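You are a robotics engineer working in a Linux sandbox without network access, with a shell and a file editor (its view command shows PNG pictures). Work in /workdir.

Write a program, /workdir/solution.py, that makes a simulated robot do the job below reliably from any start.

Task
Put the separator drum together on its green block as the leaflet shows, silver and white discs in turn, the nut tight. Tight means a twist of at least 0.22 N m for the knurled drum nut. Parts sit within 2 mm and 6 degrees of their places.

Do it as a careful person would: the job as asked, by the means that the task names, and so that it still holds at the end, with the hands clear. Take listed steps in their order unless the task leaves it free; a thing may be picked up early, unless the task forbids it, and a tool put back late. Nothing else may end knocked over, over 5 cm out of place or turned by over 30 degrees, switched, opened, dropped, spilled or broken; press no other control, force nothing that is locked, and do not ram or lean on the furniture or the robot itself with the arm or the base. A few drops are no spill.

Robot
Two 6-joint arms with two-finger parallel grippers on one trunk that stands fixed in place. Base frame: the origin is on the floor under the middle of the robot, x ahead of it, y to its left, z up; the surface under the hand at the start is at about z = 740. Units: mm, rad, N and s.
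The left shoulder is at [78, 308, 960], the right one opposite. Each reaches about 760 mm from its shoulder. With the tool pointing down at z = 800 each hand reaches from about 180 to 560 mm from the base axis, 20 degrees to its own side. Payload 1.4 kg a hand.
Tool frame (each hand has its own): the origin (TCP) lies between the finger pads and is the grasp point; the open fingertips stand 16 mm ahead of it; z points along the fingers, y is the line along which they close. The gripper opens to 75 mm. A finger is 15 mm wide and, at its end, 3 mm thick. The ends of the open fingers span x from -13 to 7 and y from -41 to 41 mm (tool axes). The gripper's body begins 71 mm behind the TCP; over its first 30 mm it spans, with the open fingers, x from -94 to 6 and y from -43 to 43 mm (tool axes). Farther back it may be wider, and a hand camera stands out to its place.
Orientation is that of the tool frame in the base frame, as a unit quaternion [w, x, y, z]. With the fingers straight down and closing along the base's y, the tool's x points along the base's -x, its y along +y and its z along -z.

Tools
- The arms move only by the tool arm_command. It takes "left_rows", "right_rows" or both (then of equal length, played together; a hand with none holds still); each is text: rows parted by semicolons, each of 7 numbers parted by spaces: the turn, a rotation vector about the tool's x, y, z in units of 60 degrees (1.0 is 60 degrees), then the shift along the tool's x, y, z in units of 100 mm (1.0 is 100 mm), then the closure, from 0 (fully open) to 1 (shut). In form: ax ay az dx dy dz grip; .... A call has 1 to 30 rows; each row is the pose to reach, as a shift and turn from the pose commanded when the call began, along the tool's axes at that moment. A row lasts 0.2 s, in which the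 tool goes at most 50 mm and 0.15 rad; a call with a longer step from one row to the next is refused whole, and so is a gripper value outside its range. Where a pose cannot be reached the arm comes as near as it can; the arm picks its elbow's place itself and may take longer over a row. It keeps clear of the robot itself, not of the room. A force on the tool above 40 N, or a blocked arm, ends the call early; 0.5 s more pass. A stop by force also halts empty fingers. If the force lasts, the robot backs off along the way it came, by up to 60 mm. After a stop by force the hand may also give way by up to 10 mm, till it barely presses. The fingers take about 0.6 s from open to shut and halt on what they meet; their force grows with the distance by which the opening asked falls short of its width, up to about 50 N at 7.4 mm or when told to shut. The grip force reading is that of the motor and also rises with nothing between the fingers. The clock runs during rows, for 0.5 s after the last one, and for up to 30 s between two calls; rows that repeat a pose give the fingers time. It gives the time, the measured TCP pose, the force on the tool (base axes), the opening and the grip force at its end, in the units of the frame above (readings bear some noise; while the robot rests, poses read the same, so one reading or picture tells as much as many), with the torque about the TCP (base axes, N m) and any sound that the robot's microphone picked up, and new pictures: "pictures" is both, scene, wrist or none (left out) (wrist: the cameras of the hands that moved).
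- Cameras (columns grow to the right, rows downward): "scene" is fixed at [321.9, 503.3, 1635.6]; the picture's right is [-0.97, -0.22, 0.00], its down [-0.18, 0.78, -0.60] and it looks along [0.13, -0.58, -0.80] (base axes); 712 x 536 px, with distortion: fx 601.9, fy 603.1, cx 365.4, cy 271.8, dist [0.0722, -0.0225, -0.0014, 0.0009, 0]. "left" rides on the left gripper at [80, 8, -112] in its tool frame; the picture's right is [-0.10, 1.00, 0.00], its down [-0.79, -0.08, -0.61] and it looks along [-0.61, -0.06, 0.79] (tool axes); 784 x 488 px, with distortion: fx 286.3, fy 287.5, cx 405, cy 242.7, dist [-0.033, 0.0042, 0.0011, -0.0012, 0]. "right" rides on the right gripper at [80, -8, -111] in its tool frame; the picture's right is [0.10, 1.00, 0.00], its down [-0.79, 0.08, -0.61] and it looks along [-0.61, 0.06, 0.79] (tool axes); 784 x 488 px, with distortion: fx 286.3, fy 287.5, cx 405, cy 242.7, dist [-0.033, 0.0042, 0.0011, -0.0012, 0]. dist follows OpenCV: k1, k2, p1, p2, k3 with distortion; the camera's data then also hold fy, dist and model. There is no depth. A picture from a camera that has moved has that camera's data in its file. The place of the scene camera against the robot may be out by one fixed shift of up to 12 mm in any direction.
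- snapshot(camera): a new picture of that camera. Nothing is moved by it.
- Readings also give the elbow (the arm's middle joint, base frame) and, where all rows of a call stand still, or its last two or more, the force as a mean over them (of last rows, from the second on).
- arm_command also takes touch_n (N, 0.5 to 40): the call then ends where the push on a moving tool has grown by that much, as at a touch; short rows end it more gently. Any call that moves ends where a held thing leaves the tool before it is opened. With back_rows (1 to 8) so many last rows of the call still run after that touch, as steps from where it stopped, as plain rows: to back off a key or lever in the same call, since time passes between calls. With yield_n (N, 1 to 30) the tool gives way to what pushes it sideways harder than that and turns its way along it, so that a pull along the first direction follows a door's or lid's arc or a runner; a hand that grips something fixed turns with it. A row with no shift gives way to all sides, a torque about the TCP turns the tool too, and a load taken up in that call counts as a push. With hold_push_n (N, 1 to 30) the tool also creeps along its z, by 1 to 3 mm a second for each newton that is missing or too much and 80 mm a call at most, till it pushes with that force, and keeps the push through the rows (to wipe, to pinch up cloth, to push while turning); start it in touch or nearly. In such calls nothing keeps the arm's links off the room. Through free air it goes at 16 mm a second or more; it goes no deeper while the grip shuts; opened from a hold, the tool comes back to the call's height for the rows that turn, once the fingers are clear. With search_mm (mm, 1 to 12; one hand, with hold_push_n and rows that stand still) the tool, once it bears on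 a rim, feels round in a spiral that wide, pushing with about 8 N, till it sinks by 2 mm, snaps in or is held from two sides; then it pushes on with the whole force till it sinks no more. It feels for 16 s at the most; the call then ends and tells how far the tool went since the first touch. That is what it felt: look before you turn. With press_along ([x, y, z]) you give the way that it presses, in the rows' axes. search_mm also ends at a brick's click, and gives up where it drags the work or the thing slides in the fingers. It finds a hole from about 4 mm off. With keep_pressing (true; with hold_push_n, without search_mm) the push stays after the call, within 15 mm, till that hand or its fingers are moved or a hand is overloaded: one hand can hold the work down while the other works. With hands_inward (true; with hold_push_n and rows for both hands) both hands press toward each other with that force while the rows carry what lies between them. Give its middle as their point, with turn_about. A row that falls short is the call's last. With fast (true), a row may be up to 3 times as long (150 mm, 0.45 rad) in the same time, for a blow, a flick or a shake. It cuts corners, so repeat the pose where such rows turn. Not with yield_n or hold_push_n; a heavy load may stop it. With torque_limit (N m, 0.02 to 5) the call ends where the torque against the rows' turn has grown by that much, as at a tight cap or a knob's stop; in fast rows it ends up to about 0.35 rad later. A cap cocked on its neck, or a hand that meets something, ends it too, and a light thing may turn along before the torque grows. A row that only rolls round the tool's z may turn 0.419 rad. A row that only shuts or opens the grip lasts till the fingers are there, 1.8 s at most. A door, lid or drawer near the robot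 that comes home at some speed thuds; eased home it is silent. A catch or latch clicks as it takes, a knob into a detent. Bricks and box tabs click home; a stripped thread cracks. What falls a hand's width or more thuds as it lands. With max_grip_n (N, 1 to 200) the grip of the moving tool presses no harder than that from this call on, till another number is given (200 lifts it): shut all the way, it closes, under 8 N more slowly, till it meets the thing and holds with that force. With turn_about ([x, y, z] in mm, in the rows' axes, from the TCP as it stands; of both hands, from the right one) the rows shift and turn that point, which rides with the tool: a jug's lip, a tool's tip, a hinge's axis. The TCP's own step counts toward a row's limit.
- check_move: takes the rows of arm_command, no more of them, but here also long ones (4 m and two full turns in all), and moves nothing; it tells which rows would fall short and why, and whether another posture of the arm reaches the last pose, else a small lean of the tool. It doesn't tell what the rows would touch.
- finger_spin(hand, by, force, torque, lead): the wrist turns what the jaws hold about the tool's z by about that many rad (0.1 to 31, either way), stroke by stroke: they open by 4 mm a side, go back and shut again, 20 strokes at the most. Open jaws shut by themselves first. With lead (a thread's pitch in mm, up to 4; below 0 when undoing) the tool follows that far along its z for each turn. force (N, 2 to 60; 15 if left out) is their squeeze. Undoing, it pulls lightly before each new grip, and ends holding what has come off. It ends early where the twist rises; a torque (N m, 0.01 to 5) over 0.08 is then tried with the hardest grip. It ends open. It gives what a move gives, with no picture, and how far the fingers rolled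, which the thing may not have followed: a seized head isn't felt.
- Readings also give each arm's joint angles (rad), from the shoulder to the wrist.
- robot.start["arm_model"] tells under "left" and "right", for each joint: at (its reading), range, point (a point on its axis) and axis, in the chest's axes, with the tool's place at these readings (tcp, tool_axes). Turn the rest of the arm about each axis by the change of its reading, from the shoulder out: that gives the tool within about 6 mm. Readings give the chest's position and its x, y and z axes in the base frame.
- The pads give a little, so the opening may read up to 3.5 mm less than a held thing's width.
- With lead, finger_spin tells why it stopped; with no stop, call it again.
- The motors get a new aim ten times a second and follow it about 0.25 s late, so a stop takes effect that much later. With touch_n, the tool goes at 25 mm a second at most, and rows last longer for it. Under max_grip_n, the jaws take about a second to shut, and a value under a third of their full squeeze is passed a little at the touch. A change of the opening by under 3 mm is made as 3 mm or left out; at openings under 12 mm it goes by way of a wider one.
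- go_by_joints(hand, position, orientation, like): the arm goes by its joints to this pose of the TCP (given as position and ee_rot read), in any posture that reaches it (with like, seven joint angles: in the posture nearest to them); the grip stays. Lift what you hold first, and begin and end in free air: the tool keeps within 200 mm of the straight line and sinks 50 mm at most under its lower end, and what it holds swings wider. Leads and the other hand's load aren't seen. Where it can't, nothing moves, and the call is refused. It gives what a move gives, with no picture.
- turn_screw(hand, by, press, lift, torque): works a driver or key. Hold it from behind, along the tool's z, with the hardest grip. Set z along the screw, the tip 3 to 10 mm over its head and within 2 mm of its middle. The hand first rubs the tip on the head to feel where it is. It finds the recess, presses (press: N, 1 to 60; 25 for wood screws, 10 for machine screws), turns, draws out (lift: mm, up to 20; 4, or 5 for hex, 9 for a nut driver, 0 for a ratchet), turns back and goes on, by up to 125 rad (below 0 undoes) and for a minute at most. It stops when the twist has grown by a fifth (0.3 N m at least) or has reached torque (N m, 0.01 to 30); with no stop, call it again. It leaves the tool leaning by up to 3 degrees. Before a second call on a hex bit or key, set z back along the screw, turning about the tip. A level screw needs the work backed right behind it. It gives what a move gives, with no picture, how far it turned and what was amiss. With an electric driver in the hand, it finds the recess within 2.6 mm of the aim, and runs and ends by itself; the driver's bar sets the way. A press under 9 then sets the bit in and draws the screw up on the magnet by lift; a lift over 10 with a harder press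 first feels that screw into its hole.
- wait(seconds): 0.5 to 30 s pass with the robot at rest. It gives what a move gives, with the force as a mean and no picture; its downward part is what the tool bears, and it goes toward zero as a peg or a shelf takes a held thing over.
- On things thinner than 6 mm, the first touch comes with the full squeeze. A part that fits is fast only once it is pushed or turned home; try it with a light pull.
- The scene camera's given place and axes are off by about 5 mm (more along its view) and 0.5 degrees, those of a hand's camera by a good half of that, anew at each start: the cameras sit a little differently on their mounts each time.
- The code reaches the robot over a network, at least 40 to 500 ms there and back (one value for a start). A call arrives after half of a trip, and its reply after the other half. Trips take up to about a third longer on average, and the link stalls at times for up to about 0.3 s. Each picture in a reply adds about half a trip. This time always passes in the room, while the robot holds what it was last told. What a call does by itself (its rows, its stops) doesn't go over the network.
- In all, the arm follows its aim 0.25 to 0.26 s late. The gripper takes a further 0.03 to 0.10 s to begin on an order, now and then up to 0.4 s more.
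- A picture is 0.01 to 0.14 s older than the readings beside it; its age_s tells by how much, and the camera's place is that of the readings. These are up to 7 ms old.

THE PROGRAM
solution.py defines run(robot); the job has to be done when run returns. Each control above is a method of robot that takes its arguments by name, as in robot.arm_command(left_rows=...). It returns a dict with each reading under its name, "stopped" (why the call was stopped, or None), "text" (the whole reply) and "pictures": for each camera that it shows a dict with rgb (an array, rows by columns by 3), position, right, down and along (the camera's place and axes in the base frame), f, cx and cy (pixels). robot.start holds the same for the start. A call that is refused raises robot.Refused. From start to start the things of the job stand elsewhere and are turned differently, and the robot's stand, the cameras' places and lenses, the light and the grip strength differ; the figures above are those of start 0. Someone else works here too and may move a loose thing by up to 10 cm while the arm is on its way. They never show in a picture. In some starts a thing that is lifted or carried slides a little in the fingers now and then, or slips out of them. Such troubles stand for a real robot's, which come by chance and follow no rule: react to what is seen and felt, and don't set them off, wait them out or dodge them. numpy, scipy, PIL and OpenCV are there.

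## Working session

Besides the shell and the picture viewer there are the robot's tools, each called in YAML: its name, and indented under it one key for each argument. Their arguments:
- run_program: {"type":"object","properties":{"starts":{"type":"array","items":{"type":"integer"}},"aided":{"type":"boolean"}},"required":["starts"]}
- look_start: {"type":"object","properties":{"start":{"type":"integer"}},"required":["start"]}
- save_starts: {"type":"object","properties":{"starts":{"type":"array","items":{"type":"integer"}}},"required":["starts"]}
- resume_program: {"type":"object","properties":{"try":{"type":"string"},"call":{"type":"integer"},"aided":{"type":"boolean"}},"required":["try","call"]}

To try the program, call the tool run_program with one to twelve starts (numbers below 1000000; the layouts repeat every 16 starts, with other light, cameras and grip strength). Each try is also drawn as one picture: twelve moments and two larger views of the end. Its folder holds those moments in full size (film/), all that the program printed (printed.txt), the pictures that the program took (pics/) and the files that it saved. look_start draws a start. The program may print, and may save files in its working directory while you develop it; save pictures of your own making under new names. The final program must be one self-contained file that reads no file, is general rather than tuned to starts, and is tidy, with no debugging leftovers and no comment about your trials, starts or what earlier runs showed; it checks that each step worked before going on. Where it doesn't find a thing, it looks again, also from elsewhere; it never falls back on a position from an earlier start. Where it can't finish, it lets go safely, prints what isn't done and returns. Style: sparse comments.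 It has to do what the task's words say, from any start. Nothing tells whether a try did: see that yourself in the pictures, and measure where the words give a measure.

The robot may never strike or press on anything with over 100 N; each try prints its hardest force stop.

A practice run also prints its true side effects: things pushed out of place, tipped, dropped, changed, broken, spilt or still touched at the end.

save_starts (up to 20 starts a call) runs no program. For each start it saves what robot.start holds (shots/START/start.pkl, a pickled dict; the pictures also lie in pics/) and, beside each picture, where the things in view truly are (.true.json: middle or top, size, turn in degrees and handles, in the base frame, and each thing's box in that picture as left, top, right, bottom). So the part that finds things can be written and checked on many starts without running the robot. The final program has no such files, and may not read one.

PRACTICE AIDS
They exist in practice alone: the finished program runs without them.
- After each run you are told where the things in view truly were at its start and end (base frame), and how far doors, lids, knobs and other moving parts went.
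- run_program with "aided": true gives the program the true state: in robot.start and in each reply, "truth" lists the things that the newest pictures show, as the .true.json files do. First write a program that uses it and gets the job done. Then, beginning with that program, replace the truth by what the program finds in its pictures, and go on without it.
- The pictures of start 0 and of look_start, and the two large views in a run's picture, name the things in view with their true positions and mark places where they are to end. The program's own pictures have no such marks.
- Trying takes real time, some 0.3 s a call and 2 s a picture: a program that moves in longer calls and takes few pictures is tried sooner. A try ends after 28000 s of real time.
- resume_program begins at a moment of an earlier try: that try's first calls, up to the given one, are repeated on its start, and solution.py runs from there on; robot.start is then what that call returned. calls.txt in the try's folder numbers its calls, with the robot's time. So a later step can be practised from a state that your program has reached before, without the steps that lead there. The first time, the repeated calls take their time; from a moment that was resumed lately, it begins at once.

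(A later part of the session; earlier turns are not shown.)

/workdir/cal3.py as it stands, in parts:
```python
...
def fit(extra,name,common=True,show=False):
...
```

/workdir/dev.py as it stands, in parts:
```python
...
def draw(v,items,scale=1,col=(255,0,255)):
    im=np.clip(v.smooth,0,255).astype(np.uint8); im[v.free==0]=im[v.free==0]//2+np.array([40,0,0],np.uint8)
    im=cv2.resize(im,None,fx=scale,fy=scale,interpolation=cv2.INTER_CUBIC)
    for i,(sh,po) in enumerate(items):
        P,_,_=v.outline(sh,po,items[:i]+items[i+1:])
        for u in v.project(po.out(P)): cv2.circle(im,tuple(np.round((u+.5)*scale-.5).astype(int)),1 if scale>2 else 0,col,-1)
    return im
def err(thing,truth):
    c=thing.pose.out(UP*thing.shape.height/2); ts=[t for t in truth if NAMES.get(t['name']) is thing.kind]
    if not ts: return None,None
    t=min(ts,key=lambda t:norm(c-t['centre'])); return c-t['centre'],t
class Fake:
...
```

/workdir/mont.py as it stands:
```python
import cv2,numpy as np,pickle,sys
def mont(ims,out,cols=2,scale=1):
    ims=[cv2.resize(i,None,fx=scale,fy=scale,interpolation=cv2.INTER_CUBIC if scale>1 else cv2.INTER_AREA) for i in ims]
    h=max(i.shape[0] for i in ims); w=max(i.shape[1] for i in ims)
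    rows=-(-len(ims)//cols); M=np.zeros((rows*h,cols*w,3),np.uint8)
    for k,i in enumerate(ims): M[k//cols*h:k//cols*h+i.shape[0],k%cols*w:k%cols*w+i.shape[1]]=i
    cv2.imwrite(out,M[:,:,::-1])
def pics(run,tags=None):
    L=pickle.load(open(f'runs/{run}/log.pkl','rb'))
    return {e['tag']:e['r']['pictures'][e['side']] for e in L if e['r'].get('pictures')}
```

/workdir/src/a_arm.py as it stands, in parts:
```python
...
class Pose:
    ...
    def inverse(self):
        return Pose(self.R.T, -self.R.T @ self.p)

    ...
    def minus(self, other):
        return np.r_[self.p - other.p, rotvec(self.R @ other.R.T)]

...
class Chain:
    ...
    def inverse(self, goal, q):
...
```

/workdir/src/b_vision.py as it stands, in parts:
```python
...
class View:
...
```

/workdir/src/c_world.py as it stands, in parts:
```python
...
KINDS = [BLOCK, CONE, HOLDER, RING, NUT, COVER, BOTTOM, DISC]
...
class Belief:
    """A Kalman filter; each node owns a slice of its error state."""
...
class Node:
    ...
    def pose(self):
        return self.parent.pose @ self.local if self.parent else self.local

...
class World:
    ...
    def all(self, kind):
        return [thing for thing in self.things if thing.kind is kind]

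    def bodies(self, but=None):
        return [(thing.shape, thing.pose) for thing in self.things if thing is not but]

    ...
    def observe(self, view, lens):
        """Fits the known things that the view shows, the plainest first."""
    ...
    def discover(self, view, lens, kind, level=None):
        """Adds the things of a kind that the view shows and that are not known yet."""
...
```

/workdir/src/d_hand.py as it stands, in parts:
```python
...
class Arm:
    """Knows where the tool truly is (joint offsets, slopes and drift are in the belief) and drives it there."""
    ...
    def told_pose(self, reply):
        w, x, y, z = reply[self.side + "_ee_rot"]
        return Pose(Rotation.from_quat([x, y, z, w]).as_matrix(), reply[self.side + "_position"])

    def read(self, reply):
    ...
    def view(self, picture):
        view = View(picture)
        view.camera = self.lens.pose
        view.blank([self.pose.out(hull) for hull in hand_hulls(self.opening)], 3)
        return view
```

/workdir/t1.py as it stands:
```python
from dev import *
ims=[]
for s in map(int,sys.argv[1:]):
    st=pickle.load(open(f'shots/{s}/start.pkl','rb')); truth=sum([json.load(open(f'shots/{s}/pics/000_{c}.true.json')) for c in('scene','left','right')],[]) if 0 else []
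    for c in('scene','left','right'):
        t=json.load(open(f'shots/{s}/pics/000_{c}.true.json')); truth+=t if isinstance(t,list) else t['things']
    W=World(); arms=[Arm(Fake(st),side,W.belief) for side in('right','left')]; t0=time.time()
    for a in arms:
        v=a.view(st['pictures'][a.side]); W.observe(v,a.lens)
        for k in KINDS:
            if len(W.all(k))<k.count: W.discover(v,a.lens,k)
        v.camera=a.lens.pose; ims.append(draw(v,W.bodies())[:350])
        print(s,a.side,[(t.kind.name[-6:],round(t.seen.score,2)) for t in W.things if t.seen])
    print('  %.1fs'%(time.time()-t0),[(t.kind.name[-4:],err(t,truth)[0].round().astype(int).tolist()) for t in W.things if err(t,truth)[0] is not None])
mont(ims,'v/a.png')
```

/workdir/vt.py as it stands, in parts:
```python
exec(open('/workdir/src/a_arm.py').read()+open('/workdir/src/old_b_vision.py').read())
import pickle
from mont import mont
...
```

View /workdir/v/a.png

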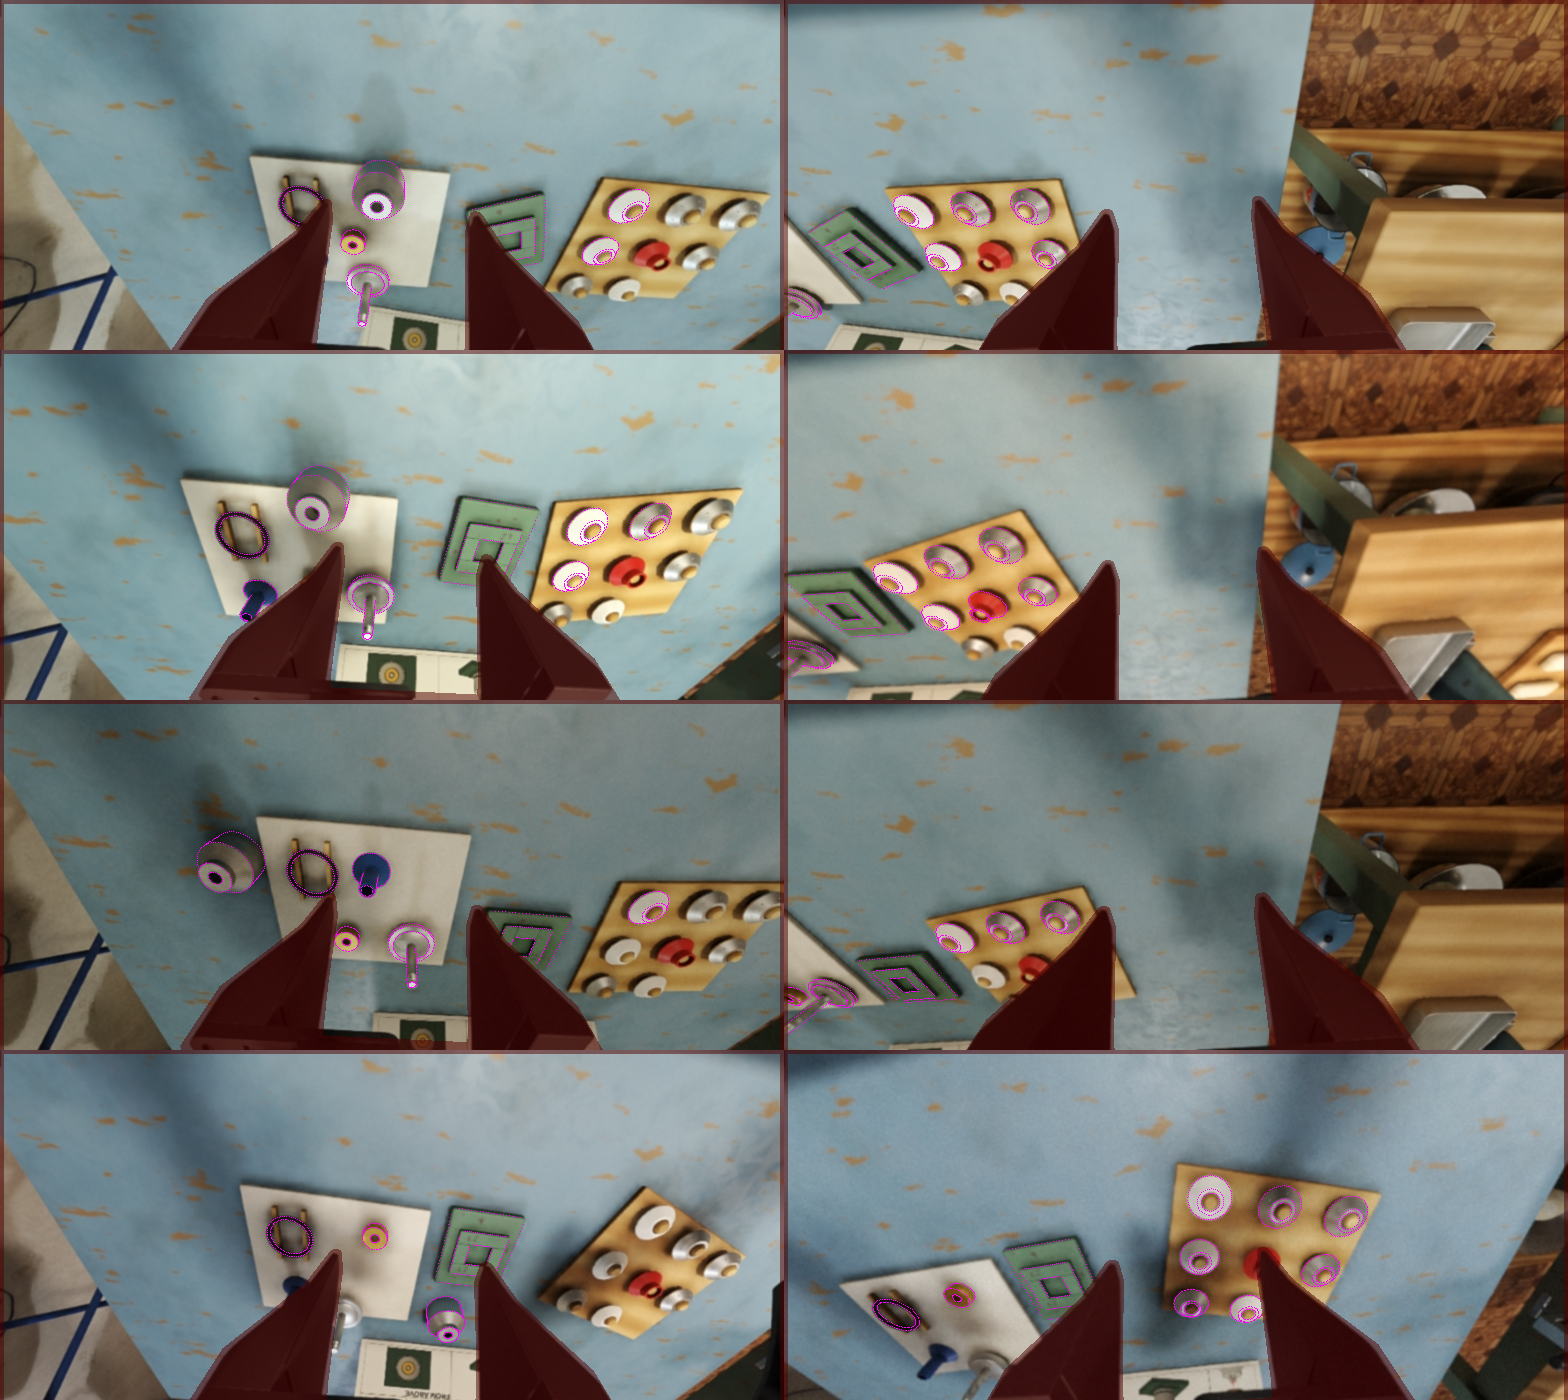

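```bash
cd /workdir
cat > t2.py <<'EOF'
from dev import *
ims=[]
for s in map(int,sys.argv[1:]):
    st=pickle.load(open(f'shots/{s}/start.pkl','rb')); L=pickle.load(open(f'runs/005_start{s}/log.pkl','rb'))
    W=World(); arms={side:Arm(Fake(st),side,W.belief) for side in('right','left')}
    for e in L:
        for a in arms.values(): a.read(e['r'])
        if not e['r'].get('pictures'): continue
        a=arms[e['side']]; t0=time.time(); before=a.pose
        v=a.view(e['r']['pictures'][a.side]); W.observe(v,a.lens)
        for k in KINDS:
            if len(W.all(k))<k.count: W.discover(v,a.lens,k)
        v.camera=a.lens.pose; ims.append(draw(v,W.bodies())[:350])
        E=[err(t,e['r']['truth'])[0] for t in W.things if t.seen]; E=np.array([x for x in E if x is not None])
        print(s,e['tag'],'%.1fs'%(time.time()-t0),len(W.things),'jump',(a.pose.minus(before)*[1,1,1,57,57,57]).round(1),'err',E.mean(0).round(1),E.std(0).round(1),' '.join('%s%.2f/%d'%(t.kind.name[-4:-2],t.seen.score,t.seen.strain) for t in W.things if t.seen)[:90])
    for a in arms.values(): print((a.errors*1000).round(0).ravel())
EOF
python3 t2.py 4
```

```text
4 Rg1 3.1s 10 jump [ 7.9  1.8  4.  -0.3 -2.4  0. ] err [10.4 -3.3  0.2] [1.3 1.3 0.4] lo0.67/2 co0.58/2 tt0.50/1 di0.63/2 di0.62/6 di0.62/3 di0.56/0 di0.55/0 di0.50/0 di0.48/0
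4 Rg2 0.9s 10 jump [ 0.1 -1.7  0.1 -0.3  0.   0.7] err [ 9.4 -4.7  0.2] [0.4 0.9 0.5] lo0.62/1 co0.59/2 tt0.56/2 di0.60/3 di0.60/3 di0.55/0 di0.51/0 di0.49/0
4 Rg3 0.9s 10 jump [ 0.1 -1.  -0.9  0.   0.1 -0.1] err [ 9.7 -4.8  0.2] [0.6 0.9 0.4] lo0.61/1 co0.57/3 tt0.56/0 di0.62/2 di0.58/3 di0.51/1 di0.47/0 di0.39/1
4 Rg4 1.0s 10 jump [-0.5 -0.8 -1.   0.   0.1  0. ] err [ 9.9 -5.   0.1] [0.6 0.6 0.4] lo0.59/3 co0.49/3 tt0.54/1 di0.51/4 di0.46/2 di0.42/0 di0.44/1
4 Rg5 0.9s 10 jump [-0.2 -0.   1.  -0.   0.  -0. ] err [10.  -4.9  0.1] [0.6 0.7 0.4] lo0.61/1 co0.55/2 tt0.55/1 di0.62/2 di0.57/2 di0.51/0 di0.47/0 di0.38/0
4 Rg6 1.0s 10 jump [-0.2  0.8 -1.2 -0.2 -0.  -0.3] err [10.6 -4.   0.2] [1.  0.7 0.4] lo0.61/0 co0.54/2 tt0.54/0 di0.62/0 di0.62/4 di0.62/0 di0.55/0 di0.50/0
4 Rg7 0.9s 10 jump [ 0.5  0.1 -0.6  0.  -0.1 -0.2] err [10.8 -4.1  0.1] [0.8 1.  0.2] lo0.54/1 di0.60/1 di0.63/0 di0.56/0 di0.47/0
4 Rg8 1.2s 13 jump [-0.3  0.1 -1.1 -0.1  0.1 -0. ] err [10.8 -4.6  0.2] [1.3 1.2 0.4] lo0.54/0 co0.58/0 tt0.50/0 di0.70/0 di0.56/4 di0.61/2 di0.58/1 di0.51/1 di0.54/1 ld0.74/1 
4 Rg9 0.4s 13 jump [ 0.2 -0.4 -0.6 -0.1  0.  -0. ] err [11.2 -3.9  0.2] [1.1 0.7 0.5] lo0.60/0 co0.55/2 tt0.54/0 di0.64/0 di0.62/1 di0.63/0 di0.56/0 di0.50/0
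4 Rg10 0.3s 13 jump [ 0.4 -0.   0.4 -0.1 -0.1  0.3] err [11.3 -4.2  0. ] [0.7 0.6 0.3] lo0.53/0 co0.55/1 di0.60/1 di0.58/4 di0.58/2 di0.54/0 di0.52/1 di0.53/0 di0.48/0
4 Rn0 0.3s 13 jump [ 1.5 -0.8  3.   0.2 -0.5 -0.1] err [10.6 -4.8  0.3] [0.3 0.3 0.4] lo0.56/6 tt0.47/1 ld0.72/5  n0.58/1
4 Rn1 0.3s 14 jump [ 0.6  1.1  0.3  0.2 -0.2 -0.1] err [10.4 -4.6  0.2] [0.4 0.4 0.4] lo0.56/0 tt0.47/1 di0.44/0 ld0.72/0  n0.65/0 ov0.63/3 ri0.75/1
4 Lc0 0.2s 14 jump [-4.  14.9 -0.4  1.5  4.   1.6] err [-2.4  8.1  0.1] [4.1 1.2 0.3] co0.62/11 di0.65/6 di0.58/2 di0.56/2 di0.71/10 di0.66/5 di0.55/1 di0.64/2 ov0.59/4
4 Lc1 0.2s 14 jump [-2.1  0.8 -1.3  0.2  0.9 -0.2] err [-0.5  8.8  0.1] [4.7 1.5 0.4] lo0.62/0 co0.69/4 tt0.57/1 di0.75/6 di0.59/3 di0.58/1 di0.68/2 di0.50/0 di0.66/2 ov0.59/0
4 Lc2 0.2s 14 jump [-0.5  0.5  0.7  0.1  0.2  0. ] err [-1.5  8.9  0. ] [3.8 1.5 0.4] lo0.58/4 co0.69/2 tt0.58/0 di0.71/2 di0.54/7 di0.53/4 di0.62/0 di0.45/0 di0.62/0
4 Lc3 0.2s 14 jump [-0.5  0.1 -1.3 -0.   0.2 -0. ] err [-1.6  9.1  0. ] [3.8 1.6 0.4] lo0.59/3 co0.71/1 tt0.55/1 di0.73/0 di0.56/3 di0.60/1 di0.66/0 di0.47/0 di0.65/1
4 Lc4 0.2s 14 jump [ 0.1  2.5  0.9  0.2 -0.1  0.1] err [-1.2 11.  -0.1] [4.2 1.1 0.3] lo0.55/1 co0.54/2 tt0.57/1 di0.53/3 di0.63/4 di0.65/1
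4 Lc5 0.2s 14 jump [-1.2 -0.4  0.2 -0.3  0.   0.2] err [-3.3 10.3 -0. ] [4.5 1.9 0.4] lo0.56/2 co0.56/0 tt0.53/2 di0.65/1 di0.59/1 di0.65/2 di0.68/1 di0.66/0
4 Lc6 0.2s 14 jump [-0.3 -0.9 -0.2  0.1  0.  -0.2] err [-4.6 10.3  0. ] [2.8 1.5 0.4] lo0.63/1 co0.68/0 di0.71/2 di0.57/4 di0.58/3 di0.59/0 di0.55/1 di0.69/0
4 Lg1 0.1s 14 jump [ 0.9  5.1 -3.9  0.7  0.3 -0.1] err [ 5.6 12.1  0.2] [2.6 1.5 0.5] lo0.55/10 tt0.50/2  n0.62/1 ov0.55/5
4 Lg2 0.1s 14 jump [ 0.4  2.3 -0.5  0.2  0.1 -0.1] err [ 0.2 12.1 -0. ] [4.8 1.3 0.3] lo0.54/2 tt0.59/2 di0.59/11 di0.59/2 di0.63/1 ov0.56/2
[ 32.  -9.   7. -36.  18. -10.   6.   6.  -4.  -5.  -0.  -3.   0.  -0.  -0.  -0.  -0.  -0.]
[-32.  43. -52. 101.  -0. -10. -11.   1.   3.  -7.  -0.   2.  -3.   1.   1.   3.   1.  -7.]
```

```bash
cd /workdir; cat >> cal3.py <<'EOF'
print()
fit(lambda d:np.c_[d[0]*d[3],d[0]*(d[4]-[0,.7,1.2,.9,1.57,0]),np.eye(6)[:,:3]*.5],'sign+gain+base each',False,show=True)
print([(g[0],g[1],len(g[2])) for g in G])
EOF
sed -i 's/^exec(open(.\/workdir\/src\/a_arm.py.).read()/exec(open("\/workdir\/src\/old_a_arm.py").read()/' vt.py; python3 - <<'EOF'
s=open('/workdir/runs/005_start0/solution.py').read()
i=s.index('import pickle'); open('/workdir/src/old_a_arm.py','w').write(s[:i])
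EOF
python3 cal3.py | tail -32
```

```text
 [-2.1 -0.4 -1.8 -0.9 -2.9 -2.3]]
sign+grav rms [0.99 2.02 1.18] [0.27 0.16 0.11] 
 [[ -2.9  -1.5  -0.5  -0.2  -2.1  -1.    0.   -2.6   2.5 -11.6   1.    0. ]]
[[  7.1  -2.   -7.7   8.5  18.3  -4.1   3.8   1.2  -1.2   1.4  -4.   -0.5]
 [-21.1  26.2 -29.3  53.3   4.4  39.1  -2.5   1.9  -1.8   1.8   4.1  -1.5]
 [ 17.1 -52.   54.4 -50.1  19.1   0.2   4.3  -0.2   4.4   3.7  -5.1  -0.1]
 [-11.8  44.6 -45.7  86.    3.3 -14.6  -8.9  -0.9  -6.2   3.6   3.    0.4]
 [-14.8   0.1  16.2 -30.4 -30.3  37.9  -4.5  -1.6  -2.4   1.2  -1.   -0.7]]
sign+gain each rms [0.91 0.95 0.61] [0.27 0.16 0.2 ] 
 [[ -3.5  -1.3  -1.   -1.3  -1.5  -3.1   2.3  15.2  -1.3  -6.2   4.    7.9]
 [ -3.4  -2.9   0.1   0.4  -2.8  -0.5  -5.   -6.5 -11.1 -10.5   0.5   4.5]
 [  0.4  -0.6  -0.4   0.4  -1.2   1.3  13.3  18.9  -9.9 -18.   -1.5 -14.7]
 [ -3.4  -3.9   0.1  -1.9  -2.2  -0.1 -36.2  -4.9   2.8   6.8   1.1   9.2]
 [ -2.3  -0.4  -1.8  -1.   -3.1  -2.5   1.8  -2.5  -1.5   1.1  -0.5   0.8]]
[[  5.2   9.5 -12.3  10.5  17.1  -6.1   3.6   1.6  -1.    2.4  -3.7  -0.6]
 [-15.5  37.4 -32.2  55.5   5.4  41.7  -2.3   3.3  -2.1   1.9   2.3  -1.9]
 [  9.8 -26.7  21.8 -40.8  17.3   0.7   7.4  -1.    2.    5.8  -2.1   0.1]
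 [ -0.5  71.5 -67.4  86.5   4.5 -14.6  -6.3  -1.3 -10.9   4.8   2.8   0.6]
 [-15.4   7.1  11.6 -26.  -29.2  36.3  -4.4  -1.9  -1.9   2.1   0.   -0.6]]

sign+gain+base each rms [0.6  0.52 0.61] [0.24 0.13 0.09] 
 [[ -3.5  -1.1  -0.7  -1.2  -1.5  -3.5   3.4  11.6  -8.8  -8.9   3.2   7.   -1.7   5.5  -2.6]
 [ -2.8  -2.6  -0.2   0.   -3.1  -0.9   1.6   3.   -8.3  -9.5  -0.4   0.6  21.4   2.5  -4. ]
 [ -2.3  -1.   -0.1   0.2  -1.5   0.1  -1.6   9.    3.2  -6.1  -0.9  -6.3 -24.4  -1.7  -3.8]
 [ -3.2  -3.2  -0.1  -2.1  -1.7  -1.   -4.7  -1.8  -6.6   0.2   0.1   2.   37.9  -2.1   3.8]
 [ -2.7  -0.4  -1.   -0.2  -4.3  -2.3   1.3  -0.3  -1.4   1.9  -1.1   1.2  -0.3   6.6  -5.7]]
[[ -1.8   8.7  -9.9  11.1  16.5 -12.5   3.6   1.6  -2.2   1.   -4.3  -0.7]
 [ -9.3   8.1   5.5  48.5   6.1  50.7  -0.9   1.7  -2.2  -0.1   1.6  -1.7]
 [  5.9  11.2 -27.9 -27.2  15.5 -10.    1.4   1.   -1.5   3.8  -0.7  -0.5]
 [ -1.1  23.9   3.4  68.3   5.3  -5.5   0.7  -1.9  -8.    3.8   0.8   0.6]
 [ -6.8   2.7   3.9 -14.2 -26.8  44.2  -4.   -1.7  -1.4   1.4   0.6  -0.8]]
[('005_start0', 'right', 13), ('005_start0', 'left', 9), ('005_start4', 'right', 11), ('005_start4', 'left', 7), ('005_start10', 'left', 5)]
```

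```bash
cd /workdir; cat > t3.py <<'EOF'
from dev import *
for s,side in((0,'right'),(0,'left'),(4,'right'),(4,'left'),(10,'left')):
    st=pickle.load(open(f'shots/{s}/start.pkl','rb')); a=Arm(Fake(st),side,Belief())
    told=a.told_pose(st).inverse()@View(st['pictures'][side]).camera
    print(s,side,a.lens.local.minus(told)*[1,1,1,1e3,1e3,1e3], np.sqrt(np.diag(a.belief.P))[-6:])
EOF
python3 t3.py
```

```text
0 right [ 2.22  1.68 -1.26 -1.02  0.08 -0.6 ] [0.6 0.4 0.6 0.  0.  0. ]
0 left [ 0.49  3.83  0.33 -3.17  0.46  0.57] [0.6 0.4 0.6 0.  0.  0. ]
4 right [ 0.82  0.28  0.26 -1.56  0.85  0.22] [0.6 0.4 0.6 0.  0.  0. ]
4 left [ 1.24 -2.68 -3.57 -0.86 -2.59  1.56] [0.6 0.4 0.6 0.  0.  0. ]
10 left [-4.23 -2.74  5.    1.16  2.86  0.76] [0.6 0.4 0.6 0.  0.  0. ]
```

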